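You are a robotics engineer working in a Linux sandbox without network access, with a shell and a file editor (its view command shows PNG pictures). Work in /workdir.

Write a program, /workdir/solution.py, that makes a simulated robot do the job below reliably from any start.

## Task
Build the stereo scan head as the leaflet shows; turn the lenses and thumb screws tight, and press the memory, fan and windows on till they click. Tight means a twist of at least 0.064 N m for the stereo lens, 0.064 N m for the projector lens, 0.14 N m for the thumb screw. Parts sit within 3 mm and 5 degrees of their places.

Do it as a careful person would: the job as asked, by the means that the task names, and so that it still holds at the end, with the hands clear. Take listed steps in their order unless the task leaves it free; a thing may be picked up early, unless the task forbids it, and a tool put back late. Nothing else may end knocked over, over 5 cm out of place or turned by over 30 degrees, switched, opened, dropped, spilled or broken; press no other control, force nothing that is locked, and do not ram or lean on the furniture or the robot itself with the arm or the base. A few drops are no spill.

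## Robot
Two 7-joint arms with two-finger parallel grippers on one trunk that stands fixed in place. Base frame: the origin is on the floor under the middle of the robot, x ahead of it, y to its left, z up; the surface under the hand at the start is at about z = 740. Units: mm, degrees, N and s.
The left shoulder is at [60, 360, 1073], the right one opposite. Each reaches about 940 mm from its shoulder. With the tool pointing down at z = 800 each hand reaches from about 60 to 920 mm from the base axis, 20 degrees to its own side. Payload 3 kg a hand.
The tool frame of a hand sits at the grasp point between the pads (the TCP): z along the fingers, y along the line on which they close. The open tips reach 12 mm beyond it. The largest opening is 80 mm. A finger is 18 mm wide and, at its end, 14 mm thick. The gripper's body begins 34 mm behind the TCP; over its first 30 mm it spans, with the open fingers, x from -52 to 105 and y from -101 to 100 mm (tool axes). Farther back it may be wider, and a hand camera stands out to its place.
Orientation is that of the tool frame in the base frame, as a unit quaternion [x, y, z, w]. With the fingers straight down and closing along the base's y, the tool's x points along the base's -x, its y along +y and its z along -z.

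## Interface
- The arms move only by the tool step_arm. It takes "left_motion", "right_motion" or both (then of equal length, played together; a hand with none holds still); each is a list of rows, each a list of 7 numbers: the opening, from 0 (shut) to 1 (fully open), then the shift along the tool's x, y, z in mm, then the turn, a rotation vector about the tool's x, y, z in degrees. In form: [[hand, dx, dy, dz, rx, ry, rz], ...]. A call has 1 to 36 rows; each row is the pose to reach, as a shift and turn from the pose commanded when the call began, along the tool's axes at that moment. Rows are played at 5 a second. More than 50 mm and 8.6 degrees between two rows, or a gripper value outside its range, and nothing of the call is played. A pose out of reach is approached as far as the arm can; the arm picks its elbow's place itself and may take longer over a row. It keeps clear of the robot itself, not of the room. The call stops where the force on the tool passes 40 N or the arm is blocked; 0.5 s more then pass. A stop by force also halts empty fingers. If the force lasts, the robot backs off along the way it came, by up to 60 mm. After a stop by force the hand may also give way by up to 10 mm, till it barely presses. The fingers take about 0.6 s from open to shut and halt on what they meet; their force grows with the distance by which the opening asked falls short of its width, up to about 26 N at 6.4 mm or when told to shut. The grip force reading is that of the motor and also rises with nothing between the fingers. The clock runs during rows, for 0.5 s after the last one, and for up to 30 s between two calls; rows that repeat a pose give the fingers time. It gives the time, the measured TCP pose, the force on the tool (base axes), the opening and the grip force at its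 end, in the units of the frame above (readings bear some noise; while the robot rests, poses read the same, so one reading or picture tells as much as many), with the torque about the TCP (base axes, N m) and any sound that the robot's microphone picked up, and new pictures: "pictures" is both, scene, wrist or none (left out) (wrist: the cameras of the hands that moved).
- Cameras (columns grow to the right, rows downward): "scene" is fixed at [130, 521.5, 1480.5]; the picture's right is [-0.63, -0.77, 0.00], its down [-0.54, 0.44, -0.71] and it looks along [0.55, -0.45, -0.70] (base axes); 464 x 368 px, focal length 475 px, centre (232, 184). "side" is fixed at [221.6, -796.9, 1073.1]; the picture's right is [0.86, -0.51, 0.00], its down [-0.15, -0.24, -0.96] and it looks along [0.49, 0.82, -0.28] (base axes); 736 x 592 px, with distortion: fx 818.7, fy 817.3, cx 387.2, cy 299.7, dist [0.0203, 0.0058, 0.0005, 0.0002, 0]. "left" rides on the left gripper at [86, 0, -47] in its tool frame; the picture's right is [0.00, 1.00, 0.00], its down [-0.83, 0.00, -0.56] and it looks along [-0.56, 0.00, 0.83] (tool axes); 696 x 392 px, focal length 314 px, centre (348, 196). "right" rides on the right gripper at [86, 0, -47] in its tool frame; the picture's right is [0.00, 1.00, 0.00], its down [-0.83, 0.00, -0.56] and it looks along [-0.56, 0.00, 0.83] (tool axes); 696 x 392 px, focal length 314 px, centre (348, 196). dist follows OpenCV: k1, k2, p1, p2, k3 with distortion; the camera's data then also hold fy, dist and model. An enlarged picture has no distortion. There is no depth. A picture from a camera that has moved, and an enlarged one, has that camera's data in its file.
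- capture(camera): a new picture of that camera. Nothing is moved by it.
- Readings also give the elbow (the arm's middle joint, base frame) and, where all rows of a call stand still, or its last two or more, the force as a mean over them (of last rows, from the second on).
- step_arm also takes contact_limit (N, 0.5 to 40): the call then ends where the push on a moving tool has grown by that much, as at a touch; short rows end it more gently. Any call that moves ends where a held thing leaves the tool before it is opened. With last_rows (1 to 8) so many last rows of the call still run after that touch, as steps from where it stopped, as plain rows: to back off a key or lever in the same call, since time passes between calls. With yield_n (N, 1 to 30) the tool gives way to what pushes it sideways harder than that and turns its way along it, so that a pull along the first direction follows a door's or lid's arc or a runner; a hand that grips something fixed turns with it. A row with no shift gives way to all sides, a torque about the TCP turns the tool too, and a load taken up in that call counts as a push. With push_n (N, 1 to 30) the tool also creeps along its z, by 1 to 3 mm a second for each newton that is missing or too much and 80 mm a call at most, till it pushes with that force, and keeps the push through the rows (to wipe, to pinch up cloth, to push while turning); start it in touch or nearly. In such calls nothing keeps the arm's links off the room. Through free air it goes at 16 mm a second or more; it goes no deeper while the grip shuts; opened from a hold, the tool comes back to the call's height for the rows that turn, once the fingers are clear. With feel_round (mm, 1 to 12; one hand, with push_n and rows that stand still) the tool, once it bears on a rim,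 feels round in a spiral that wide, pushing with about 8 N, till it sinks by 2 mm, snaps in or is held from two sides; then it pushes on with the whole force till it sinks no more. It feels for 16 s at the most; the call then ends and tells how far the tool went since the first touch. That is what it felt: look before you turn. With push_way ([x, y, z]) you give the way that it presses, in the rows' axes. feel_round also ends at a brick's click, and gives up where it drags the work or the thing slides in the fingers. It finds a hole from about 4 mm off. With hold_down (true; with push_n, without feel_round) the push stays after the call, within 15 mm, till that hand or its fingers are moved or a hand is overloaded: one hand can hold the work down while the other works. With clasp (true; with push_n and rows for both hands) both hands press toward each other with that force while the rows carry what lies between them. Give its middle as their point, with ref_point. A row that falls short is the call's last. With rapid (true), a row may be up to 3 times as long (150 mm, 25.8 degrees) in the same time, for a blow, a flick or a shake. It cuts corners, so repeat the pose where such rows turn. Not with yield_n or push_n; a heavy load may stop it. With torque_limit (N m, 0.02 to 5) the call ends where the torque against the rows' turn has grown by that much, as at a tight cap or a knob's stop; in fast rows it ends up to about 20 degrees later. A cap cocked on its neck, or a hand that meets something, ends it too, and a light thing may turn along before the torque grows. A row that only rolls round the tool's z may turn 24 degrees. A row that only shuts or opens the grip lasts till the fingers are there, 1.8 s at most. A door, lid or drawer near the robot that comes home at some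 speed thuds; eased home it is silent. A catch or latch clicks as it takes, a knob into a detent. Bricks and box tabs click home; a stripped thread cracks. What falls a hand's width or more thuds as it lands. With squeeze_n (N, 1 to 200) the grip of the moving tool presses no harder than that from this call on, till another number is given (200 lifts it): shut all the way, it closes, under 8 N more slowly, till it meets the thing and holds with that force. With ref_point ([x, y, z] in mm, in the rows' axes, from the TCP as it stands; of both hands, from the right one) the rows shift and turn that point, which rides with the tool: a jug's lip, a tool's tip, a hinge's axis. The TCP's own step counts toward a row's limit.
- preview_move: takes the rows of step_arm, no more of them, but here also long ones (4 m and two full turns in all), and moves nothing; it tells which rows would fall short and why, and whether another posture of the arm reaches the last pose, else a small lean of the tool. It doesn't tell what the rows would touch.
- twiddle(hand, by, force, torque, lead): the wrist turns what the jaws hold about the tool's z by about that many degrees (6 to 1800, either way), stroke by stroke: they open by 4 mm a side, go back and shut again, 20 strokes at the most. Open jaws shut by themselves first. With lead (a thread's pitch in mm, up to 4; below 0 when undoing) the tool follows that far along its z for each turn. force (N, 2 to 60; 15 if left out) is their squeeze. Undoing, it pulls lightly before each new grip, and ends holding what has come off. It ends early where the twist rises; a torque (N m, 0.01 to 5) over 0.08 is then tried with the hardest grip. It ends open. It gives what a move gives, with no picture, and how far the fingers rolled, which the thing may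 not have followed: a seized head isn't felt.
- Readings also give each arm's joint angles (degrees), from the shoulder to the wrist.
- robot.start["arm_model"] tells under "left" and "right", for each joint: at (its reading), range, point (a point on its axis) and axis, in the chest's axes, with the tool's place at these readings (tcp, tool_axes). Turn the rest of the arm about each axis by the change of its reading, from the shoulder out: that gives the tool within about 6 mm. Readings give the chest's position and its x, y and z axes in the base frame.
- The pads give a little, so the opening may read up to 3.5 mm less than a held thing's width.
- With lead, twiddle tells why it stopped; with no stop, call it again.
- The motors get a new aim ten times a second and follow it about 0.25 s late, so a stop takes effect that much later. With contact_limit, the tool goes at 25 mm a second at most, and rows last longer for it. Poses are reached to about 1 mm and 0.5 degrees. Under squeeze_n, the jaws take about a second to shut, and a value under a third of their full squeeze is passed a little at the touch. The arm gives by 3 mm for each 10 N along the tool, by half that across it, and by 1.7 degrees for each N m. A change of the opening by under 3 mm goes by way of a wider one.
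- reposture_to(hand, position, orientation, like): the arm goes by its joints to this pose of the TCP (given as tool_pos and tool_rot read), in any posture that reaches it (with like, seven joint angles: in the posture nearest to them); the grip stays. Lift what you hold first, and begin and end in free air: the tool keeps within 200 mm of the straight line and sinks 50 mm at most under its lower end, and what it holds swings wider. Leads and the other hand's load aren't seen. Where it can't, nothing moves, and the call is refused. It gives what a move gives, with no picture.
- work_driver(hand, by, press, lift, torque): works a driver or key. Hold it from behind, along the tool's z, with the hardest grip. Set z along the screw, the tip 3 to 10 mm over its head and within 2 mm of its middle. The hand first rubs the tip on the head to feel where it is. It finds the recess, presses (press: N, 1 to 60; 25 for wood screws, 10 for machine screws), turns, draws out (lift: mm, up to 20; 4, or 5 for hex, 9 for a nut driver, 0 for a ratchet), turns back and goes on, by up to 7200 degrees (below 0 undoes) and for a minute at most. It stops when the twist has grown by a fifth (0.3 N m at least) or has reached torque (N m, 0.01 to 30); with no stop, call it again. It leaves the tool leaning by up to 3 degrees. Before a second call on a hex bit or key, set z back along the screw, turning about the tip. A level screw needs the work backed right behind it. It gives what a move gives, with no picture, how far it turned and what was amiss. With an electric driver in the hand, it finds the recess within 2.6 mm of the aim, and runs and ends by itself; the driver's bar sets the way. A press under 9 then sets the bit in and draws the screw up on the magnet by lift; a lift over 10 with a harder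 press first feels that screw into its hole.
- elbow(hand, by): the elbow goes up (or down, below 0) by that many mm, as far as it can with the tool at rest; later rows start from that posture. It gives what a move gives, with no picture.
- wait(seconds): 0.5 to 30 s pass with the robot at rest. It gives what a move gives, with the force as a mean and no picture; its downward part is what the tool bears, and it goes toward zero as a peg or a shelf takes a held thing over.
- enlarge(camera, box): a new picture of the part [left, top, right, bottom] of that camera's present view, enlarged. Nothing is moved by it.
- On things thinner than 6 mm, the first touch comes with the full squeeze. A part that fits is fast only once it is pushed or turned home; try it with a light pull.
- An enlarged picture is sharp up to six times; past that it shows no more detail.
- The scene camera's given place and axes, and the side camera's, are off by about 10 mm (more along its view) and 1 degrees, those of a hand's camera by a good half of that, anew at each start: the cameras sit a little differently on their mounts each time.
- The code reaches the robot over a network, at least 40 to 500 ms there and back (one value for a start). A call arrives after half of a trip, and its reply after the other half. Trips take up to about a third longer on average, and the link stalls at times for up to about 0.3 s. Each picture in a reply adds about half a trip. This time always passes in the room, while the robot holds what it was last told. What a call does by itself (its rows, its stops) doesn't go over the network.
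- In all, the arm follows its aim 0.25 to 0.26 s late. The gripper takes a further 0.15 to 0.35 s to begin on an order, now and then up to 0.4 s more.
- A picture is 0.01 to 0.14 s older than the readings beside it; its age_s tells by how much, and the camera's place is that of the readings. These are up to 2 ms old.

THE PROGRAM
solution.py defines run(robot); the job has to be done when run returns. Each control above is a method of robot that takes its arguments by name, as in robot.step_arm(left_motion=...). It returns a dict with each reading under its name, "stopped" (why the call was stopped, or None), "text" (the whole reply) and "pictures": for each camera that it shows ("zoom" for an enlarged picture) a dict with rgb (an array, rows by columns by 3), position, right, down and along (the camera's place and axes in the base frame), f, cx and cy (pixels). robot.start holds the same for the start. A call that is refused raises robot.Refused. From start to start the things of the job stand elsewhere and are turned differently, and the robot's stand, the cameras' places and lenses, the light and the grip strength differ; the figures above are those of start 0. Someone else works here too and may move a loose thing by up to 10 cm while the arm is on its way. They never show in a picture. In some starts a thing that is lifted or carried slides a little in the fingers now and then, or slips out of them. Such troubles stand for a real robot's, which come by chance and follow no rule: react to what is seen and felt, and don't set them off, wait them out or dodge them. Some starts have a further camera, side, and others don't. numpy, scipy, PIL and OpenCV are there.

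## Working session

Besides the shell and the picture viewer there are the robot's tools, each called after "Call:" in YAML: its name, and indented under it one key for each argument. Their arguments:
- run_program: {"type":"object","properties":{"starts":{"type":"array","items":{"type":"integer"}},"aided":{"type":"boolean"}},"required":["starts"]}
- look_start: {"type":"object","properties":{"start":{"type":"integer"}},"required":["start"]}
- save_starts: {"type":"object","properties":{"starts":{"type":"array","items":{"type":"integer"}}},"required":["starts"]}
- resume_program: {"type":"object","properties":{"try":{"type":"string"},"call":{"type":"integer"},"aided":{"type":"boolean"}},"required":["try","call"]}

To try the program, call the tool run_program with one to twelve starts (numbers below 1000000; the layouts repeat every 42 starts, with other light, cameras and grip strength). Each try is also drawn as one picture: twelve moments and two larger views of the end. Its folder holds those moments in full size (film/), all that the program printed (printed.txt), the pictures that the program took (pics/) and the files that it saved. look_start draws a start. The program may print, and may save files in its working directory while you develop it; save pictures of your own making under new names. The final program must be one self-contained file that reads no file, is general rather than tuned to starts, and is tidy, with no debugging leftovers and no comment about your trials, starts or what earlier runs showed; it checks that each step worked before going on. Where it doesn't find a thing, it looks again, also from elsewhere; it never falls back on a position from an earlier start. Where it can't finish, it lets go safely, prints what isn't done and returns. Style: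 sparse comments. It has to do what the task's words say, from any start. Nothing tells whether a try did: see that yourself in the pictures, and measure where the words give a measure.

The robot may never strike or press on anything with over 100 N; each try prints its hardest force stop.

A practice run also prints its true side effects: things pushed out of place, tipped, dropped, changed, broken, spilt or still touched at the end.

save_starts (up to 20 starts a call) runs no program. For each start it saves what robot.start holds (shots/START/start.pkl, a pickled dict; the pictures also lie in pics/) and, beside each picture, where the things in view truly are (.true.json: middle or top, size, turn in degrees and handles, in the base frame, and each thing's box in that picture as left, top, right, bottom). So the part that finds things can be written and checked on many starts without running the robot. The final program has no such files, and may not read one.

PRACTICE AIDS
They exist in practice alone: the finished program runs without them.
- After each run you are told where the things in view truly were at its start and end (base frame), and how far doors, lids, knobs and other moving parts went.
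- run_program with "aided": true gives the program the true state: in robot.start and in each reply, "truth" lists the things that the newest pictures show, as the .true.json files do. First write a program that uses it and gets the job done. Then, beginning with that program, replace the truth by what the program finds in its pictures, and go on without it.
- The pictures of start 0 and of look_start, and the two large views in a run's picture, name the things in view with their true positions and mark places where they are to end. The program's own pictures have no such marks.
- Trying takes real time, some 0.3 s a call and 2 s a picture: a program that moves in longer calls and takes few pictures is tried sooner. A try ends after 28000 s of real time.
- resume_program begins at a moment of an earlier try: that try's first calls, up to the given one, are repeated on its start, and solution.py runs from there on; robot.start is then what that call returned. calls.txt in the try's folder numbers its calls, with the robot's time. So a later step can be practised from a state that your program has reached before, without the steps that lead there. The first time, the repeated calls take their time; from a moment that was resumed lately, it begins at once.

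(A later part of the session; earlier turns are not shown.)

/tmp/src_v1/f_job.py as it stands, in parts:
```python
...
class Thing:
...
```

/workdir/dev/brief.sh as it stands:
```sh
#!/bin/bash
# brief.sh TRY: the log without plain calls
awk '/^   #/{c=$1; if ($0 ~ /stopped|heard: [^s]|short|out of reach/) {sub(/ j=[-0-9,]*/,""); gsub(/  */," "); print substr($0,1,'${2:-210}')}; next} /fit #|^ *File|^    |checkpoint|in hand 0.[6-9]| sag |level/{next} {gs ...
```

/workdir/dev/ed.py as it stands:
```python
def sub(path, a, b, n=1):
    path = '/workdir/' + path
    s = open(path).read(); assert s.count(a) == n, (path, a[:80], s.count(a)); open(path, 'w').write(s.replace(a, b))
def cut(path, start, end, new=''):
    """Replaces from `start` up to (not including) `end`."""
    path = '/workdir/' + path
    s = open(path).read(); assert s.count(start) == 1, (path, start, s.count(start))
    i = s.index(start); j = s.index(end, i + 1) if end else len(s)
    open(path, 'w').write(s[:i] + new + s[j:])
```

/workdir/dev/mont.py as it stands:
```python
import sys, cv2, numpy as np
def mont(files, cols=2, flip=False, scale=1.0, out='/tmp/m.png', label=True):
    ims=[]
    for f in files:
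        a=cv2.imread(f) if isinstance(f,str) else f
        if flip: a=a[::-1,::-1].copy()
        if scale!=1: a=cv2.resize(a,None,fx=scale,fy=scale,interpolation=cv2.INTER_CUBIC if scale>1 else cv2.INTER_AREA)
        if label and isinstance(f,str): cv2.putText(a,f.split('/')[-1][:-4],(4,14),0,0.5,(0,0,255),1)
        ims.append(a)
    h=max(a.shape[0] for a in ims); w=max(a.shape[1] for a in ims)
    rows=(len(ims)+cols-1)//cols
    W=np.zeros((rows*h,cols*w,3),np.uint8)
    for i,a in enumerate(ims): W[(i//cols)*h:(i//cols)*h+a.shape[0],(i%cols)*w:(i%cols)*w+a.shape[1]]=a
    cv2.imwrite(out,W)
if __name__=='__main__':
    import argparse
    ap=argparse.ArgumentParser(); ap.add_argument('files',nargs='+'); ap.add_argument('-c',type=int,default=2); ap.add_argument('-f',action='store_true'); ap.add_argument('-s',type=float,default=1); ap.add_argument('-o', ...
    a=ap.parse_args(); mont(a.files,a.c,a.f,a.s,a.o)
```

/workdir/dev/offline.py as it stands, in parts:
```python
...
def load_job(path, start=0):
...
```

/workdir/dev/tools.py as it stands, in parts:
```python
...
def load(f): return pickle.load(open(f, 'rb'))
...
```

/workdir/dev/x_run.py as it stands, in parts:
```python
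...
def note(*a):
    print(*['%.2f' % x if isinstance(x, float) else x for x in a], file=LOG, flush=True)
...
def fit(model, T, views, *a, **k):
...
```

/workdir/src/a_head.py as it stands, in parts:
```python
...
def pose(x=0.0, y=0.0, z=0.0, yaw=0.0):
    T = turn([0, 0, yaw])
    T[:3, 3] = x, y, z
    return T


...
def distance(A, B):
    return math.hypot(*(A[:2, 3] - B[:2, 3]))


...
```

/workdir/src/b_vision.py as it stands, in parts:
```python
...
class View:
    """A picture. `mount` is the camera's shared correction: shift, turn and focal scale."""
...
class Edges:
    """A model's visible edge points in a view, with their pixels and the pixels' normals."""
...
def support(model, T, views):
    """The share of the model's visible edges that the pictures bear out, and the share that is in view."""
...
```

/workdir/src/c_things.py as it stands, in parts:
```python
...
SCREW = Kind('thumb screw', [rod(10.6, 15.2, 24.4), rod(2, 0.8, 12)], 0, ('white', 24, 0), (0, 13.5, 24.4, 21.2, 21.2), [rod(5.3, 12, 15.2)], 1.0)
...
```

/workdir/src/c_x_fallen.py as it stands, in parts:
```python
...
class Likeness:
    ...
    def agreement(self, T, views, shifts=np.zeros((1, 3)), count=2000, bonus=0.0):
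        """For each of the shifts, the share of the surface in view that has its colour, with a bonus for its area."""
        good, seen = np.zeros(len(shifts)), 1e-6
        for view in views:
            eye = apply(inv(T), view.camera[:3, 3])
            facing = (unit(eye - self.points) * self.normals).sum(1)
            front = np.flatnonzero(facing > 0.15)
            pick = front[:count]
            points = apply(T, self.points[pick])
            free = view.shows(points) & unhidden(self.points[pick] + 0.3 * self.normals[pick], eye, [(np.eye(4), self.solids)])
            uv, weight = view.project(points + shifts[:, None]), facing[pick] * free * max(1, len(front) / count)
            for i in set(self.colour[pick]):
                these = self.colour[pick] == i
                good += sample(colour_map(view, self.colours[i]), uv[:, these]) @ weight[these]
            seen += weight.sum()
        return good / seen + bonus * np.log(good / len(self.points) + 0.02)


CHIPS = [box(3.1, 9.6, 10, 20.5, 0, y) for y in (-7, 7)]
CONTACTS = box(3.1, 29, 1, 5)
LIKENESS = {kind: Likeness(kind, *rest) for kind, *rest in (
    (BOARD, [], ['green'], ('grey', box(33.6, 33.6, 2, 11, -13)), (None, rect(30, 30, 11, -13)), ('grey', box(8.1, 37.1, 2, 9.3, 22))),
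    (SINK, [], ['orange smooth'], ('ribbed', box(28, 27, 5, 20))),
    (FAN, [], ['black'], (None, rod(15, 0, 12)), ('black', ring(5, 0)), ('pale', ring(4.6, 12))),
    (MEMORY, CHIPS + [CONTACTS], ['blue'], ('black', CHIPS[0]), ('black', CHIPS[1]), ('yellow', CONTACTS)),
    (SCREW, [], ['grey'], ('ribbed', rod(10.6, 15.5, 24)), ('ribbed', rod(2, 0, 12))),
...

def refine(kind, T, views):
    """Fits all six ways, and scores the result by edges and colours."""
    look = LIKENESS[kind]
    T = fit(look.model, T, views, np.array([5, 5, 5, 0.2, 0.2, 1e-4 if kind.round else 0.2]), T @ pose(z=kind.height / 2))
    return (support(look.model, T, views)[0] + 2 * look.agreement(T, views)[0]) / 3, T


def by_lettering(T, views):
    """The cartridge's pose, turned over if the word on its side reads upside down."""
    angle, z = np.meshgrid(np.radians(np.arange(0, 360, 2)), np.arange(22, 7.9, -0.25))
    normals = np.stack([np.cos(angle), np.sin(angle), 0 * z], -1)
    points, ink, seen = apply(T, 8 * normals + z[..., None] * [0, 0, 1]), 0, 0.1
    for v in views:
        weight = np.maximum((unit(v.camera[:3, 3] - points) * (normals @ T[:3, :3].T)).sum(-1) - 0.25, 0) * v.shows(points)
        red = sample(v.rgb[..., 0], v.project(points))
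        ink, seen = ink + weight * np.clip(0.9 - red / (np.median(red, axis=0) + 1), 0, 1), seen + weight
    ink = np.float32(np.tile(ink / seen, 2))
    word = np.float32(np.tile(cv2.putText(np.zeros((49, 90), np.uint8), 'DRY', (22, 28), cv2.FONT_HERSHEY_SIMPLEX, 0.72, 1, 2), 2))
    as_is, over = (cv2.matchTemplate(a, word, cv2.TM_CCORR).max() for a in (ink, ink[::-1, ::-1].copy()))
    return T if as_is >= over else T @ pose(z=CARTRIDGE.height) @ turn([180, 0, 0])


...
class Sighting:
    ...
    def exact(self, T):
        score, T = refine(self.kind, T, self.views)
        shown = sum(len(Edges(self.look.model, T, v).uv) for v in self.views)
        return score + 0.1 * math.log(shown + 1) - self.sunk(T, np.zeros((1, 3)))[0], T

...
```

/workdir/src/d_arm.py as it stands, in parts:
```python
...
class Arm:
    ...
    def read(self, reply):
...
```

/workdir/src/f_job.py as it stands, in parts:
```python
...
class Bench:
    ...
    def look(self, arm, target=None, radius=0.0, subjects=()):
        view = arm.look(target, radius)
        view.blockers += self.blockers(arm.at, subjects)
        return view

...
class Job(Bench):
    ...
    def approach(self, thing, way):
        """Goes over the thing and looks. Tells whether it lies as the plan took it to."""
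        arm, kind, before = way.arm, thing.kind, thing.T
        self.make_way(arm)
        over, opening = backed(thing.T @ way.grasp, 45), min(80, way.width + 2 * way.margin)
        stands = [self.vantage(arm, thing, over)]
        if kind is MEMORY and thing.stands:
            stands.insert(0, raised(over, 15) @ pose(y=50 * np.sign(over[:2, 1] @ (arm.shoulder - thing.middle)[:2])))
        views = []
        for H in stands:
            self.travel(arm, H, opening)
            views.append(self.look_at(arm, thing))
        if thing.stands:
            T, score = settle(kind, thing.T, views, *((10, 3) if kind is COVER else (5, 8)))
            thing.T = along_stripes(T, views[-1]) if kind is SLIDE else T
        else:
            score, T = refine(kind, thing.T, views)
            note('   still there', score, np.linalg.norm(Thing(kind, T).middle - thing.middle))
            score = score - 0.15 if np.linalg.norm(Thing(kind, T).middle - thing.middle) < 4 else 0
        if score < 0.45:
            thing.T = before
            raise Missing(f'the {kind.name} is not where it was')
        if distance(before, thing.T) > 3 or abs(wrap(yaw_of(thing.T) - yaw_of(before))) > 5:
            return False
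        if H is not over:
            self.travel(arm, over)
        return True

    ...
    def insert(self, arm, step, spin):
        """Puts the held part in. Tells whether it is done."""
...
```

```bash
cd /workdir && cat dev/x_run.py dev/e_drop.py dev/build.py; dev/brief.sh 028_start13 | tail -120
```

```text
import pickle, base64, time, traceback, zlib
np.set_printoptions(precision=2, suppress=True, linewidth=200)
LOG = open('log.txt', 'w')
def note(*a):
    print(*['%.2f' % x if isinstance(x, float) else x for x in a], file=LOG, flush=True)
class Spy:
    def __init__(self, robot, n=0):
        self._r, self.start, self.n = robot, robot.start, n
        self.Refused = robot.Refused
    def __getattr__(self, name):
        f = getattr(self._r, name)
        def call(**k):
            r = f(**k); self.n += 1
            side = k.get('hand') or k.get('camera') or ('left' if 'left_motion' in k else 'right')
            opts = {a: b for a, b in k.items() if 'motion' not in a and a not in ('hand', 'camera', 'push_way', 'box')}
            rows = k.get(side + '_motion')
            words = [l for l in r['text'].split('\n') if l and not any(l.startswith(p) for p in ('left joints', 'right joints', 'clock', 'left_', 'right_', 'chest', 'truth'))] if name not in ('enlarge', 'capture') else []
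            if side + '_tool_pos' in r and name not in ('enlarge', 'capture'):
                note('   #%d %s %s %s %s t=%.0f j=%s p=%s F=%s w=%.1f %s' % (self.n, name, side[0], len(rows) if rows else '', opts or '', r['clock'], ','.join('%.0f' % j for j in r[side + '_joint angles']), np.array(r[side + '_tool_pos']),
                     np.array(r[side + '_wrist_force']), r[side + '_width'], ' | '.join(words)[:700]))
            return r
        return call
_init = View.__init__
VIEWS = []
def _keep(self, picture, mount, blockers=()):
    _init(self, picture, mount, blockers); self.picture = picture; self.no = SPY.n; VIEWS.extend([] if WATCH else [self])
View.__init__ = _keep
_sure = Sighting.sure
def _shown(self, T):
    out = _sure(self, T); ims = []
    for v in self.views:
        a = v.picture['rgb'][:, :, ::-1].copy()
        for p in Edges(self.look.model, T, v).uv: cv2.circle(a, tuple(int(x) for x in np.round(p * 16)), 14, (255, 0, 255), -1, cv2.LINE_AA, 4)
        for q in np.linspace(0, 1, 20): cv2.circle(a, tuple(int(x) for x in v.project(apply(T, [0, 0, self.kind.height + 8 * q]))), 2, (0, 255, 255), -1)
        h, w = a.shape[:2]; ims.append(cv2.resize(a[:, (w - h) // 2:(w + h) // 2] if self.kind.radius < 100 else a, (260, 260), interpolation=cv2.INTER_AREA))
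    cv2.imwrite('s%03d.jpg' % SPY.n, np.hstack(ims))
    pickle.dump((self.kind.name, [(v.picture, v.mount, v.blockers) for v in self.views], self.point, T), open('s%03d.pkl' % SPY.n, 'wb'))
    note('   picture s%03d' % SPY.n, 'accepted' if out is not None else 'rejected')
    return out
Sighting.sure = _shown
_seek = Bench.seek
def _saved_seek(self, kind, near, last=None):
    if WATCH: self.lost = (kind.name, near, last); save(self, 'seek')
    return _seek(self, kind, near, last)
Bench.seek = _saved_seek
_route = Job.route
def _saved_route(self, thing, goal):
    if not thing.stands: save(self, 'route')
    return _route(self, thing, goal)
Job.route = _saved_route
_fit = fit
def fit(model, T, views, *a, **k):
    out = _fit(model, T, views, *a, **k)
    if WATCH and any(x.model is model for x in KINDS.values()):
        v = views[-1]
        name = [n for n, x in globals().items() if isinstance(x, Kind) and x.model is model]
        d = inv(T) @ out
        note('      fit #%d' % v.no, name, 'moved', d[:3, 3], rotvec_of(d), 'support %.2f %.2f' % support(model, out, views))
        if not hasattr(v, 'drawn'): v.drawn = v.picture['rgb'][:, :, ::-1].copy()
        for p in Edges(model, out, v).uv:
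            cv2.circle(v.drawn, tuple(int(x) for x in np.round(p * 16)), 14, (255, 0, 255), -1, cv2.LINE_AA, 4)
        cv2.imwrite('v%03d.jpg' % v.no, v.drawn)
        v.fits = getattr(v, 'fits', []) + [(name, T, out)]
        pickle.dump((v.picture, v.mount, v.blockers, v.fits), open('v%03d.pkl' % v.no, 'wb'))
    return out
WATCH = False
KINDS = {n: x for n, x in list(globals().items()) if isinstance(x, Kind)}
def save(job, label):
    name = lambda k: [n for n, x in KINDS.items() if x is k][0]
    S = dict(n=SPY.n, things=[(name(t.kind), {k: v for k, v in vars(t).items() if k != 'kind'}) for t in job.things], named={k: job.things.index(t) for k, t in job.named.items()},
             arms=[{k: v for k, v in vars(a).items() if k not in ('robot', 'reply', 'held')} for a in job.arms], other={k: v for k, v in vars(job).items() if k not in ('robot', 'arms', 'things', 'named', 'sight')})
    pickle.dump(S, open('ck_%03d.pkl' % SPY.n, 'wb'))
    note('== checkpoint', label, 'call', SPY.n)
def restore(job, S):
    for n, d in S['things']:
        t = Thing(KINDS[n], d['T']); vars(t).update(d); job.things.append(t)
    job.named = {k: job.things[i] for k, i in S['named'].items()}
    for a, d in zip(job.arms, S['arms']): vars(a).update(d)
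    vars(job).update(S['other']); SPY.n = S['n']
def run(robot):
    global SPY, WATCH
    SPY = Spy(robot)
    job = Job(SPY)
    job.lost = None
    try:
        if STATE: restore(job, pickle.loads(zlib.decompress(base64.b64decode(STATE))))
        else:
            job.survey()
            for t in job.things: note(t.kind.name, t.T[:3, 3], yaw_of(t.T))
            note('leaflet', job.leaflet[:3, 3], yaw_of(job.leaflet))
            save(job, 'survey')
            pickle.dump([(v.picture, v.mount, v.blockers) for v in VIEWS], open('survey.pkl', 'wb'))
        WATCH = True
        if STATE and job.lost and SEEK: job.seek([k for k in KINDS.values() if k.name == job.lost[0]][0], *job.lost[1:])
        if 'experiment' in globals(): return experiment(job)
        for step in STEPS[:LAST]:
            if step.name not in job.named:
                job.fit_part(step); save(job, step.name)
        job.finish()
    except Exception as e:
        note(traceback.format_exc()); print(len(job.named), repr(e)[:150])
POS = {0: [496, 162, 1066], 1: [547, 222, 1072], 2: [522, 235, 1014], 3: [530, 198, 1065], 4: [581, 276, 1013], 5: [544, 227, 1088], 6: [553, 211, 1003], 7: [644, 194, 1039], 8: [622, 255, 1104], 9: [477, 228, 1089], 10: [503, 147, 1007], 11: [604, 260, 1085], 12: [622, 221, 1006], 13: [576, 305, 1040], 14: [487, 167, 1028], 15: [583, 254, 1085], 16: [577, 147, 1103], 17: [507, 203, 1015], 18: [659, 148, 1090], 19: [634, 189, 1069]}

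ORDERS = [['board*', 'memory*', 'heat sink*', 'fan*'], ['projector*', 'slide*', 'projector lens*'], ['left camera*', 'cartridge*', 'texture camera*', 'left lens*'],
          ['cover', 'left screw*', 'right screw*'], ['cover*', 'left red window*', 'white window*', 'green window*']]
def experiment(job):
    start = SPY._r.start
    n = min(POS, key=lambda k: np.linalg.norm(np.array(POS[k]) - start['left_tool_pos']))
    rng = np.random.default_rng(int(abs(start['left_wrist_force'][0]) * 1000) + n)
    pending = []
    def sight(arm, step, spin):
        if pending:
            pending.pop()
            thing, base = arm.held, job.named[step.base]
            hover = raised(base.T @ pose(step.u, 0, 0, spin), 110 if thing.kind is COVER else step.entry + 35) @ inv(arm.hold)
            H = hover.copy(); t = rng.uniform(0.15, 0.8)
            H[:2, 3] += (1 - t) * (arm.aim - hover)[:2, 3]
            if thing.kind is not COVER:
                for _ in range(20):
                    L = pose(*H[:3, 3]) @ turn(unit(np.r_[rng.normal(size=2), 0]) * rng.choice([40, 55, 65])) @ pose(*-H[:3, 3]) @ H
                    if stance_cost(arm, [L], 80, job.obstacles(thing), 25)[0] + awkward(arm, [L])[0] < 2: H = L; break
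            while job.obstacles(thing).clearance(apply(H @ arm.hold, thing.kind.skin)) < 25: H = raised(H, 5)
            job.travel(arm, H)
            arm.held = None
            arm.grip(80)
            note('DROP', thing.kind.name, thing.middle, tilt_of(thing.T))
            raise Lost('dropped on purpose')
        return Job.sight(job, arm, step, spin)
    job.sight = sight
    for name in ORDERS[n % 5]:
        step, = [s for s in STEPS if s.name == name.rstrip('*')]
        pending[:] = [1] * name.endswith('*')
        if step.base not in job.named: continue
        try:
            job.fit_part(step); save(job, step.name); print('done', name)
        except Trouble as e:
            note('TROUBLE', traceback.format_exc()); print('failed', name, e); job.finish()
    job.finish()
import glob, sys, base64, zlib
src = ''.join(open(f).read() for f in sorted(glob.glob('/workdir/src/*.py')))
state, last, extras = None, 99, []
for a in sys.argv[1:]:
    if a.endswith('.pkl'): state = base64.b64encode(zlib.compress(open(a, 'rb').read())).decode()
    elif a == 'seek': pass
    elif a.isdigit(): last = int(a)
    else: extras.append(a)
if extras: src += '\nSTATE = %r\nLAST = %d\nSEEK = %r\n' % (state, last, 'seek' in sys.argv)
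for extra in extras:
    src += '\n\n' + open(extra).read()
open('/workdir/solution.py', 'w').write(src.rstrip() + '\n')
compile(src, 's', 'exec')
#92  picture s093 accepted
#92 left screw / thumb screw final left 6.10 [ 7.92 -0. 28.66] (([-38.92, -9.24, 0. ]), 103.35666701796058) 7 21.20 None
#95  still there 0.81 2.56
 #126 twiddle l {'by': 720, 'force': 15, 'torque': 0.22400000000000003, 'lead': 0.9} t=561 p=[659.8 189.4 843.7] F=[ 0.2 -0.3 0.1] w=33.9 fingers rolled: 449.0 | strokes: 7 | stopped: the twist at the wrist ros
#127  left [1.97 1.15] 0 0.71
#127 right screw / thumb screw final left 4.16 [-0.78 -0.21 30.24] (([-3.8 , -3.25, 0. ]), -49.40995144410435) 7 21.20 None
 #136 step_arm l 3 t=585 p=[773.8 124.7 892.9] F=[ 0.3 -0.5 0.3] w=79.7 heard: thud
#136 DROP thumb screw [781.48 116.48 879.93] 40.18
#136 LOST dropped on purpose
#143  place thumb screw 0.41 [829.48 272.48 742. ]
#149  sighting thumb screw 0.66 0.94 [830.55 274.98 765.27] 176.80
#149  picture s150 accepted
#149 right screw / thumb screw handover left 5.11 [-7.73 0. -2.6 ] (([-0., 0., 0.]), 12.77618639661161) 7 4.00 None
#152  still there 0.89 7.87
#152 LOST the thumb screw is not where it was
#160  rack 0.59 [871.12 281.51 740. ] -64.40 [871.55 280.8 740. ] -64.41
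#166  place thumb screw 0.53 [831.22 275.13 748. ]
#172  sighting thumb screw 0.67 0.95 [831.07 274.77 765.38] 177.56
#172  picture s173 accepted
#172 right screw / thumb screw handover left 4.98 [-7.73 0. -2.6 ] (([ 0., -0., 0.]), 22.79106387492569) 7 4.00 None
#175  still there 0.88 8.05
#175 LOST the thumb screw is not where it was
#183  rack 0.60 [871.08 281.17 740. ] -64.39 [871.55 280.8 740. ] -64.41
#189  place thumb screw 0.53 [831.54 274.97 742. ]
#195  sighting thumb screw 0.70 0.96 [830.77 274.66 765.72] 177.06
#195  picture s196 accepted
#195 right screw / thumb screw handover left 6.07 [-7.73 0. -2.6 ] (([-0., 0., 0.]), 19.46358042095641) 7 4.00 None
#198  still there 0.88 7.60
#198 LOST the thumb screw is not where it was
#206  rack 0.60 [871.15 281.26 740. ] -64.39 [871.55 280.8 740. ] -64.41
#212  place thumb screw 0.54 [831.36 274.87 742. ]
#218  sighting thumb screw 0.70 0.96 [831.03 274.45 765.15] 177.46
#218  picture s219 accepted
#218 right screw / thumb screw handover left 6.21 [-7.73 0. -2.6 ] (([-0., 0., 0.]), 32.084411023198776) 7 4.00 None
#221  still there 0.88 7.63
#221 LOST the thumb screw is not where it was
#229  rack 0.59 [870.98 281.46 740. ] -64.39 [871.55 280.8 740. ] -64.41
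#235  place thumb screw 0.54 [831.49 274.73 748. ]
#241  sighting thumb screw 0.68 0.95 [830.99 274.73 765.17] 176.92
#241  picture s242 accepted
#241 right screw / thumb screw handover left 6.09 [-7.73 0. -2.6 ] (([ 0., -0., 0.]), 26.482888935758226) 7 4.00 None
#244  still there 0.88 8.25
#244 LOST the thumb screw is not where it was
#252  rack 0.60 [871.11 281.32 740. ] -64.34 [871.55 280.8 740. ] -64.41
#258  place thumb screw 0.53 [831.58 275.02 742. ]
#264  sighting thumb screw 0.70 0.96 [830.77 274.84 765.28] 177.26
#264  picture s265 accepted
#264 right screw / thumb screw handover left 6.10 [-7.73 0. -2.6 ] (([-0., 0., 0.]), 17.195047819108467) 7 4.00 None
#267  still there 0.89 8.00
#267 LOST the thumb screw is not where it was
#275  rack 0.58 [870.94 281.35 740. ] -64.40 [871.55 280.8 740. ] -64.41
#281  place thumb screw 0.54 [831.33 275.01 742. ]
#287  sighting thumb screw 0.70 0.96 [830.79 274.47 765.47] 176.57
#287  picture s288 accepted
#287 right screw / thumb screw handover left 5.68 [-6.7 -3.87 -2.6 ] (([0., 0., 0.]), 26.888275870248407) 7 4.00 None
#290  still there 0.89 8.02
#290 LOST the thumb screw is not where it was
#298  rack 0.60 [871.09 281.18 740. ] -64.42 [871.55 280.8 740. ] -64.41
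#304  place thumb screw 0.54 [831.19 275.08 748. ]
#310  sighting thumb screw 0.70 0.95 [831.08 274.72 765.31] 177.53
#310  picture s311 accepted
#310 right screw / thumb screw handover left 6.08 [-7.73 0. -2.6 ] (([ 0., -0., 0.]), 20.233813755865356) 7 4.00 None
#313  still there 0.88 7.71
#313 LOST the thumb screw is not where it was
#321  rack 0.59 [871.11 281.31 740. ] -64.42 [871.55 280.8 740. ] -64.41
#327  place thumb screw 0.53 [831.57 274.91 742. ]
#333  sighting thumb screw 0.70 0.96 [830.69 274.54 765.79] 176.71
#333  picture s334 accepted
#333 right screw / thumb screw handover left 4.97 [-6.7 -3.87 -2.6 ] (([-0., -0., 0.]), 21.394887420677474) 7 4.00 None
#336  still there 0.89 7.44
#336 LOST the thumb screw is not where it was
#344  rack 0.57 [871.4 281.2 740. ] -64.44 [871.55 280.8 740. ] -64.41
#350  place thumb screw 0.54 [831.13 275.09 748. ]
#356  sighting thumb screw 0.68 0.95 [831.23 274.85 765.18] 177.78
#356  picture s357 accepted
#356 right screw / thumb screw handover left 5.67 [-6.7 -3.87 -2.6 ] (([-0., -0., 0.]), 9.088521889629549) 7 4.00 None
#359  still there 0.89 7.88
#359 LOST the thumb screw is not where it was
#367  rack 0.59 [871.06 281.65 740. ] -64.37 [871.55 280.8 740. ] -64.41
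#373  place thumb screw 0.53 [831.59 275.15 748. ]
#379  sighting thumb screw 0.68 0.95 [830.77 274.7 765.42] 177.14
#379  picture s380 accepted
#379 right screw / thumb screw handover left 5.01 [-7.73 0. -2.6 ] (([-0., 0., 0.]), 17.206234278939448) 7 4.00 None
#382  still there 0.89 7.98
#382 LOST the thumb screw is not where it was
#390  rack 0.58 [871.22 281.26 740. ] -64.42 [871.55 280.8 740. ] -64.41
#396  place thumb screw 0.54 [831.36 274.88 742. ]
#402  sighting thumb screw 0.69 0.96 [830.81 274.43 765.58] 177.88
#402  picture s403 accepted
#402 right screw / thumb screw handover left 4.99 [-6.7 -3.87 -2.6 ] (([-0., -0., 0.]), 27.05595355842541) 7 4.00 None
#405  still there 0.88 7.50
#405 LOST the thumb screw is not where it was
#413  rack 0.54 [871.08 281.23 740. ] -64.48 [871.55 280.8 740. ] -64.41
#419  place thumb screw 0.54 [831.05 274.81 748. ]
#425  sighting thumb screw 0.68 0.95 [830.89 274.71 765.38] 176.93
#425  picture s426 accepted
#425 right screw / thumb screw handover left 6.29 [-7.73 0. -2.6 ] (([-0., 0., 0.]), 11.281498825308804) 7 4.00 None
#428  still there 0.89 7.37
#428 LOST the thumb screw is not where it was
#436  rack 0.61 [871.15 281.31 740. ] -64.45 [871.55 280.8 740. ] -64.41
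#442  place thumb screw 0.54 [831.53 274.84 742. ]
#448  sighting thumb screw 0.70 0.96 [831.13 274.68 765.26] 177.51
#448  picture s449 accepted
#448 right screw / thumb screw handover left 4.99 [-7.73 0. -2.6 ] (([ 0., -0., 0.]), 20.111796086692138) 7 4.00 None
#451  still there 0.89 7.43
#451 LOST the thumb screw is not where it was
#459  rack 0.58 [871.11 281.42 740. ] -64.38 [871.55 280.8 740. ] -64.41
#465  place thumb screw 0.52 [831.63 274.87 742. ]
#471  sighting thumb screw 0.70 0.96 [830.85 274.56 765.25] 177.13
#471  picture s472 accepted
#471 right screw / thumb screw handover left 6.06 [-7.73 0. -2.6 ] (([-0., 0., 0.]), 22.44600175602727) 7 4.00 None
#474  still there 0.89 7.25
#474 LOST the thumb screw is not where it was
#482  rack 0.62 [871.27 281.34 740. ] -64.39 [871.55 280.8 740. ] -64.41
#488  place thumb screw 0.53 [831.41 274.8 748. ]
#494  sighting thumb screw 0.68 0.95 [830.8 274.68 765.17] 177.73
#494  picture s495 accepted
#494 TROUBLE Traceback (most recent call last):
#494 <run_path>.Trouble: the right screw does not get into its place
#494 
```

```bash
cd /workdir && ls runs/028_start13 | head -50; grep -n "fit #15[0-9]" runs/028_start13/log.txt | tail -5; python3 dev/mont.py runs/028_start13/s150.jpg runs/028_start13/pics/15[0-4]*.png -c 2 -s 1 ; ls runs/028_start13/pics | sed -n 30,60p
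```

```text
calls.txt
ck_036.pkl
ck_066.pkl
ck_081.pkl
ck_093.pkl
ck_128.pkl
ck_138.pkl
ck_150.pkl
ck_161.pkl
ck_173.pkl
ck_184.pkl
ck_196.pkl
ck_207.pkl
ck_219.pkl
ck_230.pkl
ck_242.pkl
ck_253.pkl
ck_265.pkl
ck_276.pkl
ck_288.pkl
ck_299.pkl
ck_311.pkl
ck_322.pkl
ck_334.pkl
ck_345.pkl
ck_357.pkl
ck_368.pkl
ck_380.pkl
ck_391.pkl
ck_403.pkl
ck_414.pkl
ck_426.pkl
ck_437.pkl
ck_449.pkl
ck_460.pkl
ck_472.pkl
ck_483.pkl
film
film.png
log.txt
pics
printed.txt
s093.jpg
s093.pkl
s150.jpg
s150.pkl
s173.jpg
s173.pkl
s196.jpg
s196.pkl
032_right.png
034_right.json
034_right.png
037_right.json
037_right.png
039_right.json
039_right.png
042_right.json
042_right.png
044_right.json
044_right.png
049_right.json
049_right.png
051_right.json
051_right.png
056_left.json
056_left.png
069_right.json
069_right.png
073_right.json
073_right.png
077_right.json
077_right.png
084_right.json
084_right.png
088_zoom.json
088_zoom.png
096_zoom.json
096_zoom.png
104_left.json
104_left.png[ WARN:0@0.055] global loadsave.cpp:275 findDecoder imread_('runs/028_start13/pics/15[0-4]*.png'): can't open/read file: check file path/integrity
Traceback (most recent call last):
  File "/workdir/dev/mont.py", line 18, in <module>
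    a=ap.parse_args(); mont(a.files,a.c,a.f,a.s,a.o)
                       ~~~~^^^^^^^^^^^^^^^^^^^^^^^^^
  File "/workdir/dev/mont.py", line 10, in mont
    h=max(a.shape[0] for a in ims); w=max(a.shape[1] for a in ims)
  File "/workdir/dev/mont.py", line 10, in <genexpr>
    h=max(a.shape[0] for a in ims); w=max(a.shape[1] for a in ims)
          ^^^^^^^
AttributeError: 'NoneType' object has no attribute 'shape'
```

```bash
cd /workdir && dev/brief.sh 028_start12 | tail -150
```

```text
#339  sighting stereo lens 0.33 0.29 [ 708.62 -139.61 788.3 ] 141.71
#339  picture s340 rejected
#339  place stereo lens 0.10 [672. -44. 802.]
#345  sighting stereo lens 0.22 0.28 [656.22 -49.52 790.3 ] 166.73
#345  picture s346 rejected
#351  sighting stereo lens 0.40 0.22 [662.09 -25.01 789.53] 126.63
#351  picture s352 rejected
#351  place stereo lens 0.10 [690. -20. 772.]
#357  sighting stereo lens 0.26 0.28 [652.83 -29.24 789.7 ] 147.76
#357  picture s358 rejected
#363  sighting stereo lens 0.33 0.25 [673.9 -22.39 784.58] 126.13
#363  picture s364 rejected
#369  place stereo lens 0.30 [874. -70. 784.]
#375  sighting stereo lens 0.37 0.25 [891.9 -70.9 800.95] 129.70
#375  picture s376 rejected
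#375  place stereo lens 0.29 [880. -40. 754.]
#379  sighting stereo lens 0.00 0.00 [871.27 -52.27 740.2 ] 8.49
#379  picture s380 rejected
#379  place stereo lens 0.24 [868. -94. 748.]
#385  sighting stereo lens 0.29 0.33 [896.75 -54.88 748.36] 74.75
#385  picture s386 rejected
#391  sighting stereo lens 0.33 0.34 [893.78 -85.71 793.3 ] 132.02
#391  picture s392 rejected
#391  place stereo lens 0.23 [ 868. -112. 790.]
#397  sighting stereo lens 0.20 0.34 [898.19 -91.08 792.19] 129.11
#397  picture s398 rejected
#403  sighting stereo lens 0.18 0.31 [890.83 -88.97 793.19] 148.22
#403  picture s404 rejected
#409  place stereo lens 0.22 [ 738. -604. 760.]
#415  sighting stereo lens 0.25 0.34 [ 772.35 -618.46 772.37] 131.30
#415  picture s416 rejected
#421  sighting stereo lens 0.20 0.32 [ 772.87 -637.83 777.22] 161.31
#421  picture s422 rejected
#421  place stereo lens 0.18 [ 558. -304. 748.]
#427  sighting stereo lens 0.28 0.34 [ 541.77 -307.22 747.89] 42.87
#427  picture s428 rejected
#433  sighting stereo lens 0.23 0.34 [ 541.91 -310.93 753.76] 72.02
#433  picture s434 rejected
#433  place stereo lens 0.18 [ 630. -616. 760.]
#439  sighting stereo lens 0.14 0.42 [ 610.56 -638.93 773.57] 135.66
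#439  picture s440 rejected
#445  sighting stereo lens 0.11 0.47 [ 581.48 -659.87 775.79] 159.67
#445  picture s446 rejected
#445  place stereo lens 0.17 [ 696. -610. 760.]
#451  sighting stereo lens 0.24 0.28 [ 728.11 -616.34 775.67] 129.30
#451  picture s452 rejected
#457  sighting stereo lens 0.23 0.35 [ 750. -629.37 772.47] 136.07
#457  picture s458 rejected
#464  place stereo lens 0.20 [648. 152. 778.]
#470  sighting stereo lens 0.26 0.26 [654.59 166.77 777.66] 118.53
#470  picture s471 rejected
#476  sighting stereo lens 0.26 0.34 [638.41 170.1 782.44] 159.68
#476  picture s477 rejected
#476  place stereo lens 0.14 [642. 182. 748.]
#482  sighting stereo lens 0.27 0.30 [632.72 174.25 784.03] 155.29
#482  picture s483 rejected
#488  sighting stereo lens 0.19 0.34 [629.17 170.47 781.78] 163.01
#488  picture s489 rejected
#488  place stereo lens 0.14 [678. 158. 748.]
#494  sighting stereo lens 0.18 0.28 [665.23 169.58 774.43] 145.37
#494  picture s495 rejected
#494  place stereo lens 0.11 [540. 194. 748.]
#500  sighting stereo lens 0.28 0.58 [550.16 213.49 751.6 ] 76.51
#500  picture s501 rejected
#508  place stereo lens 0.15 [ 818. -640. 760.]
#514  sighting stereo lens 0.22 0.28 [ 800.04 -633.06 774.99] 140.84
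#514  picture s515 rejected
#520  sighting stereo lens 0.25 0.29 [ 802.38 -638.84 777.85] 150.13
#520  picture s521 rejected
#520  place stereo lens 0.13 [ 986. -442. 748.]
#524  sighting stereo lens 0.25 0.37 [1005.54 -417.35 770.04] 101.68
#524  picture s525 rejected
#524  place stereo lens 0.12 [ 956. -628. 760.]
#528  sighting stereo lens 0.23 0.31 [ 918.75 -619.54 753.5 ] 89.88
#528  picture s529 rejected
#532  sighting stereo lens 0.17 0.32 [ 881.75 -639.07 752.93] 90.85
#532  picture s533 rejected
#532  place stereo lens 0.11 [ 776. -610. 760.]
#538  sighting stereo lens 0.28 0.29 [ 779.27 -624.85 777.29] 169.67
#538  picture s539 rejected
#544  sighting stereo lens 0.30 0.29 [ 776.58 -639.99 781.63] 147.10
#544  picture s545 rejected
#551  place stereo lens 0.16 [802. 166. 748.]
#557  sighting stereo lens 0.07 0.16 [787.99 159.21 775.05] 166.18
#557  picture s558 rejected
#557  place stereo lens 0.16 [700. 64. 760.]
#563  sighting stereo lens 0.08 0.22 [699.17 62.79 783.28] 139.59
#563  picture s564 rejected
#563  place stereo lens 0.16 [682. 142. 754.]
#563  place stereo lens 0.15 [838. 202. 748.]
#569  sighting stereo lens 0.06 0.23 [834.78 207.21 775.19] 166.36
#569  picture s570 rejected
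#576  place stereo lens 0.24 [ 746. -614. 760.]
#576  place stereo lens 0.22 [ 770. -656. 760.]
#582  sighting stereo lens 0.19 0.29 [ 784.95 -657.93 774.01] 175.17
#582  picture s583 rejected
#588  sighting stereo lens 0.16 0.29 [ 776.07 -667.75 773.6 ] 174.21
#588  picture s589 rejected
#588  place stereo lens 0.20 [ 788. -614. 748.]
#588  place stereo lens 0.17 [ 704. -614. 760.]
#595  place stereo lens 0.13 [612. 178. 754.]
#601  sighting stereo lens 0.20 0.32 [631.9 173.84 779.01] 140.38
#601  picture s602 rejected
#607  sighting stereo lens 0.20 0.34 [633.79 172.58 780.98] 150.22
#607  picture s608 rejected
#607  place stereo lens 0.11 [558. 214. 766.]
#613  sighting stereo lens 0.30 0.58 [534.25 237.79 753.07] 88.05
#613  picture s614 rejected
#613  place stereo lens 0.11 [648. 196. 766.]
#619  sighting stereo lens 0.21 0.33 [634.63 177.29 782.39] 151.71
#619  picture s620 rejected
#625  sighting stereo lens 0.24 0.31 [646.17 173.34 781.17] 155.46
#625  picture s626 rejected
#625  place stereo lens 0.10 [480. 334. 748.]
#631  sighting stereo lens 0.23 0.42 [477.63 331.95 782.62] 136.05
#631  picture s632 rejected
#637  sighting stereo lens 0.12 0.38 [487.22 331.67 785.81] 130.02
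#637  picture s638 rejected
#643  place stereo lens 0.12 [992. 460. 754.]
#648  sighting stereo lens 0.06 0.23 [972.14 462.61 776.43] 126.82
#648  picture s649 rejected
#648  place stereo lens 0.09 [680. 160. 760.]
#648  place stereo lens 0.09 [884. 190. 772.]
#654  sighting stereo lens 0.39 0.27 [899.4 176.34 796.77] 139.90
#654  picture s655 rejected
#660  sighting stereo lens 0.29 0.30 [901.8 139.32 805.93] 137.68
#660  picture s661 rejected
#660  place stereo lens 0.09 [842. 208. 748.]
#666  place stereo lens 0.14 [482. 476. 754.]
#672  sighting stereo lens 0.07 0.37 [473.33 481.02 775.75] 157.44
#672  picture s673 rejected
#672  place stereo lens 0.10 [794. 668. 748.]
#678  sighting stereo lens 0.15 0.25 [791.39 668.99 773.21] 178.31
#678  picture s679 rejected
#678  place stereo lens 0.09 [758. 758. 760.]
#684  sighting stereo lens 0.07 0.22 [740.35 752.54 775.8 ] 158.23
#684  picture s685 rejected
#684  place stereo lens 0.08 [764. 626. 748.]
#690  sighting stereo lens 0.19 0.30 [760.61 631.78 781.21] 152.29
#690  picture s691 rejected
#696  sighting stereo lens 0.19 0.29 [767.92 642.8 782.66] 155.06
#696  picture s697 rejected
#696 TROUBLE Traceback (most recent call last):
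#696 <run_path>.Lost: dropped on purpose
#696 
#696 During handling of the above exception, another exception occurred:
#696 
#696 Traceback (most recent call last):
#696 <run_path>.Trouble: the stereo lens is nowhere to be seen
#696 
```

```bash
cd /workdir && ls runs/028_start13/pics | sed -n 60,90p; sed -n '/^   #149/,/^   #154/p' runs/028_start13/log.txt | cut -c1-250; ls runs/028_start13/v1*; cat dev/offline.py dev/mont.py dev/ed.py
```

```text
104_left.png
107_left.json
107_left.png
109_left.json
109_left.png
111_zoom.json
111_zoom.png
114_zoom.json
114_zoom.png
116_zoom.json
116_zoom.png
120_zoom.json
120_zoom.png
124_zoom.json
124_zoom.png
128_zoom.json
128_zoom.png
129_zoom.json
129_zoom.png
136_zoom.json
136_zoom.png
159_zoom.json
159_zoom.png
161_zoom.json
161_zoom.png
164_zoom.json
164_zoom.png
172_left.json
172_left.png
174_left.json
174_left.png
   #149 step_arm l 19  t=619 j=-12,68,35,55,-35,66,-161 p=[838.9 273.3 834.3] F=[-1.   0.2 -0.1] w=79.7 
   sighting thumb screw 0.66 0.94 [830.55 274.98 765.27] 176.80
   picture s150 accepted
== checkpoint route call 150
right screw / thumb screw handover left 5.11 [-7.73  0.   -2.6 ] (array([-0.,  0.,  0.]), 12.77618639661161) 7 4.00 None
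   #151 step_arm l 20  t=654 j=-1,59,12,62,-11,60,-14 p=[827.1 273.6 834. ] F=[ 0.6  0.8 -0.1] w=18.0 
   #152 step_arm l 9  t=657 j=2,60,7,64,-7,57,22 p=[823.1 273.3 811.5] F=[-0.4  0.1  0.3] w=18.0 
   still there 0.89 7.87
LOST the thumb screw is not where it was
   #154 step_arm l 3  t=659 j=2,60,7,64,-7,57,22 p=[823.1 273.3 811.7] F=[-0.3 -0.6 -0.5] w=27.0 
runs/028_start13/v100.jpg
runs/028_start13/v100.pkl
runs/028_start13/v103.jpg
runs/028_start13/v103.pkl
runs/028_start13/v104.jpg
runs/028_start13/v104.pkl
runs/028_start13/v111.jpg
runs/028_start13/v111.pkl
runs/028_start13/v128.jpg
runs/028_start13/v128.pkl
runs/028_start13/v130.jpg
runs/028_start13/v130.pkl
runs/028_start13/v133.jpg
runs/028_start13/v133.pkl
runs/028_start13/v161.jpg
runs/028_start13/v161.pkl
runs/028_start13/v184.jpg
runs/028_start13/v184.pkl
import glob, json, pickle, types, sys
exec(''.join(open(f).read() for f in sorted(glob.glob('/workdir/src/*.py'))))
np.set_printoptions(precision=2, suppress=True, linewidth=200)
note = print
KINDS = {n: x for n, x in list(globals().items()) if isinstance(x, Kind)}
def load_job(path, start=0):
    S = pickle.load(open(path, 'rb'))
    job = Job(types.SimpleNamespace(start=pickle.load(open('/workdir/shots/%d/start.pkl' % start, 'rb'))))
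    for n, d in S['things']:
        t = Thing(KINDS[n], d['T']); vars(t).update(d); job.things.append(t)
    job.named = {k: job.things[i] for k, i in S['named'].items()}
    for a, d in zip(job.arms, S['arms']): vars(a).update(d)
    vars(job).update(S['other'])
    return job
def load_view(path):
    picture, mount, blockers, fits = pickle.load(open(path, 'rb'))
    v = View(picture, mount, blockers); v.fits = fits
    return v
def draw(v, items, scale=1):
    im = cv2.resize(v.rgb.astype(np.uint8)[:, :, ::-1], None, fx=scale, fy=scale, interpolation=cv2.INTER_CUBIC)
    for model, T in items:
        for p in Edges(model, T, v).uv:
            cv2.circle(im, tuple(int(x) for x in np.round(((p + 0.5) * scale - 0.5) * 16)), 14, (255, 0, 255), -1, cv2.LINE_AA, 4)
    return im
sys.path.insert(0, '/workdir/dev')
from mont import mont
import sys, cv2, numpy as np
def mont(files, cols=2, flip=False, scale=1.0, out='/tmp/m.png', label=True):
    ims=[]
    for f in files:
        a=cv2.imread(f) if isinstance(f,str) else f
        if flip: a=a[::-1,::-1].copy()
        if scale!=1: a=cv2.resize(a,None,fx=scale,fy=scale,interpolation=cv2.INTER_CUBIC if scale>1 else cv2.INTER_AREA)
        if label and isinstance(f,str): cv2.putText(a,f.split('/')[-1][:-4],(4,14),0,0.5,(0,0,255),1)
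        ims.append(a)
    h=max(a.shape[0] for a in ims); w=max(a.shape[1] for a in ims)
    rows=(len(ims)+cols-1)//cols
    W=np.zeros((rows*h,cols*w,3),np.uint8)
    for i,a in enumerate(ims): W[(i//cols)*h:(i//cols)*h+a.shape[0],(i%cols)*w:(i%cols)*w+a.shape[1]]=a
    cv2.imwrite(out,W)
if __name__=='__main__':
    import argparse
    ap=argparse.ArgumentParser(); ap.add_argument('files',nargs='+'); ap.add_argument('-c',type=int,default=2); ap.add_argument('-f',action='store_true'); ap.add_argument('-s',type=float,default=1); ap.add_argument('-o',default='/tmp/m.png')
    a=ap.parse_args(); mont(a.files,a.c,a.f,a.s,a.o)
def sub(path, a, b, n=1):
    path = '/workdir/' + path
    s = open(path).read(); assert s.count(a) == n, (path, a[:80], s.count(a)); open(path, 'w').write(s.replace(a, b))
def cut(path, start, end, new=''):
    """Replaces from `start` up to (not including) `end`."""
    path = '/workdir/' + path
    s = open(path).read(); assert s.count(start) == 1, (path, start, s.count(start))
    i = s.index(start); j = s.index(end, i + 1) if end else len(s)
    open(path, 'w').write(s[:i] + new + s[j:])
```

View /workdir/runs/028_start13/s150.jpg

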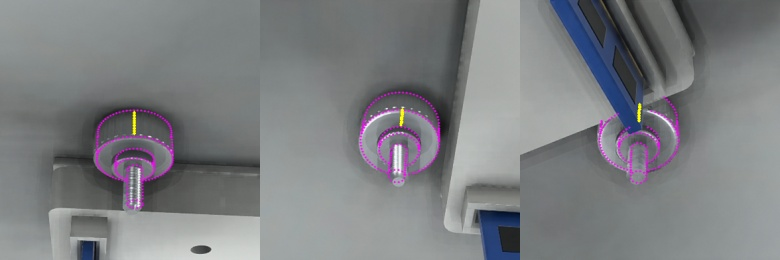

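```bash
cd /workdir && ls runs/028_start13/pics/*.png | sed -n 38,60p | xargs -n1 basename | tr '\n' ' '; sed -n 140,156p runs/028_start13/calls.txt | cut -c1-150
```

```text
128_zoom.png 129_zoom.png 136_zoom.png 159_zoom.png 161_zoom.png 164_zoom.png 172_left.png 174_left.png 176_left.png 178_zoom.png 180_zoom.png 182_zoom.png 186_zoom.png 190_left.png 192_left.png 194_left.png 197_left.png 199_left.png 201_left.png 203_zoom.png 205_zoom.png 207_zoom.png 211_zoom.png 140 593.9 s capture
141 598.7 s step_arm
142 599.0 s capture
143 603.9 s step_arm
144 604.2 s capture
145 609.8 s step_arm
146 610.0 s enlarge
147 614.5 s step_arm
148 614.7 s enlarge
149 619.3 s step_arm
150 619.5 s enlarge
151 654.3 s step_arm
152 656.9 s step_arm
153 657.1 s enlarge
154 659.2 s step_arm
155 661.1 s step_arm
156 663.5 s step_arm
```

```bash
cd /workdir && cat > /tmp/t1.py <<'E'
exec(open('/workdir/dev/offline.py').read())
job = load_job('runs/028_start13/ck_150.pkl', 13)
th = [t for t in job.things if t.kind is SCREW and not t.stands][0]
print(th.T, th.middle)
j = json.load(open('runs/028_start13/pics/186_zoom.json')); print(j)
E
python3 /tmp/t1.py
```

```text
[[  0.98   0.22  -0.   831.22]
 [  0.22  -0.98  -0.   275.13]
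 [ -0.    -0.    -1.   764.4 ]
 [  0.     0.     0.     1.  ]] [831.22 275.13 752.2 ]
{'position': [739.1, 254.3, 860.4], 'right': [-0.2219, 0.9751, -0.0049], 'down': [0.8056, 0.1862, 0.5624], 'along': [0.5493, 0.1208, -0.8268], 'f': 993.1, 'cx': 363.8, 'cy': 82.2, 'age_s': 0.02}
```

View /workdir/runs/028_start13/pics/186_zoom.png

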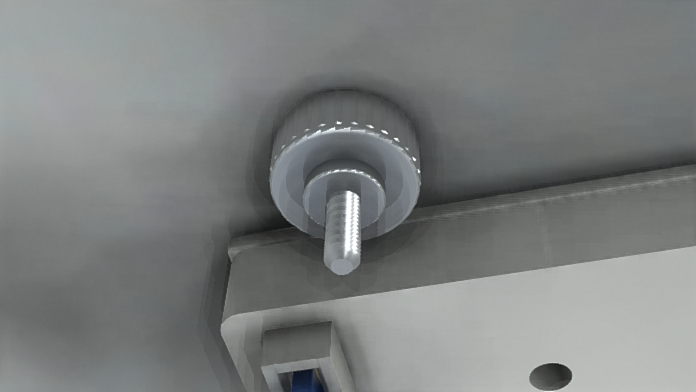

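```bash
cd /workdir && cat > /tmp/t1.py <<'E'
exec(open('/workdir/dev/offline.py').read())
job = load_job('runs/028_start13/ck_150.pkl', 13)
th = [t for t in job.things if t.kind is SCREW and not t.stands][0]
j = json.load(open('runs/028_start13/pics/186_zoom.json')); j['rgb'] = cv2.imread('runs/028_start13/pics/186_zoom.png')[:, :, ::-1]
v = View(j, job.arms[0].mount)
s, T = refine(SCREW, th.T, [v]); print(s, Thing(SCREW, T).middle - th.middle)
T = fit(LIKENESS[SCREW].model, th.T, [v]); print(support(LIKENESS[SCREW].model, T, [v]), LIKENESS[SCREW].agreement(T, [v]), Thing(SCREW, T).middle - th.middle)
E
python3 /tmp/t1.py
cat > /tmp/e.py <<'E'
import sys; sys.path.insert(0, '/workdir/dev')
from ed import *
cut('src/c_x_fallen.py', 'def refine(', 'def by_lettering', '')
sub('src/c_x_fallen.py', '''        return good / seen + bonus * np.log(good / len(self.points) + 0.02)
''', '''        return good / seen + bonus * np.log(good / len(self.points) + 0.02)

    def score(self, T, views):
        return (support(self.model, T, views)[0] + 2 * self.agreement(T, views)[0]) / 3
''')
sub('src/c_x_fallen.py', '''        score, T = refine(self.kind, T, self.views)
        shown = sum(len(Edges(self.look.model, T, v).uv) for v in self.views)
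        return score + 0.1''', '''        free = np.array([5, 5, 5, 0.2, 0.2, 1e-4 if self.kind.round else 0.2])
        T = fit(self.look.model, T, self.views, free, T @ pose(z=self.kind.height / 2))
        shown = sum(len(Edges(self.look.model, T, v).uv) for v in self.views)
        return self.look.score(T, self.views) + 0.1''')
sub('src/f_job.py', '''            score, T = refine(kind, thing.T, views)
            note('   still there', score, np.linalg.norm(Thing(kind, T).middle - thing.middle))
            score = score - 0.15 if np.linalg.norm(Thing(kind, T).middle - thing.middle) < 4 else 0
''', '''            T = fit(LIKENESS[kind].model, thing.T, views)
            note('   still there', LIKENESS[kind].score(T, views), distance(T, thing.T))
            score = LIKENESS[kind].score(T, views) - 0.15 if distance(T, thing.T) < 4 else 0
''')
E
python3 /tmp/e.py; grep -n "refine(" src/*.py dev/*.py; python3 dev/build.py dev/x_run.py
```

```text
0.8884688383723525 [-4.38 -1.7   7.22]
(np.float64(0.561432888686757), 1.0) [0.94] [ 0.85 -0.51  0.  ]
```

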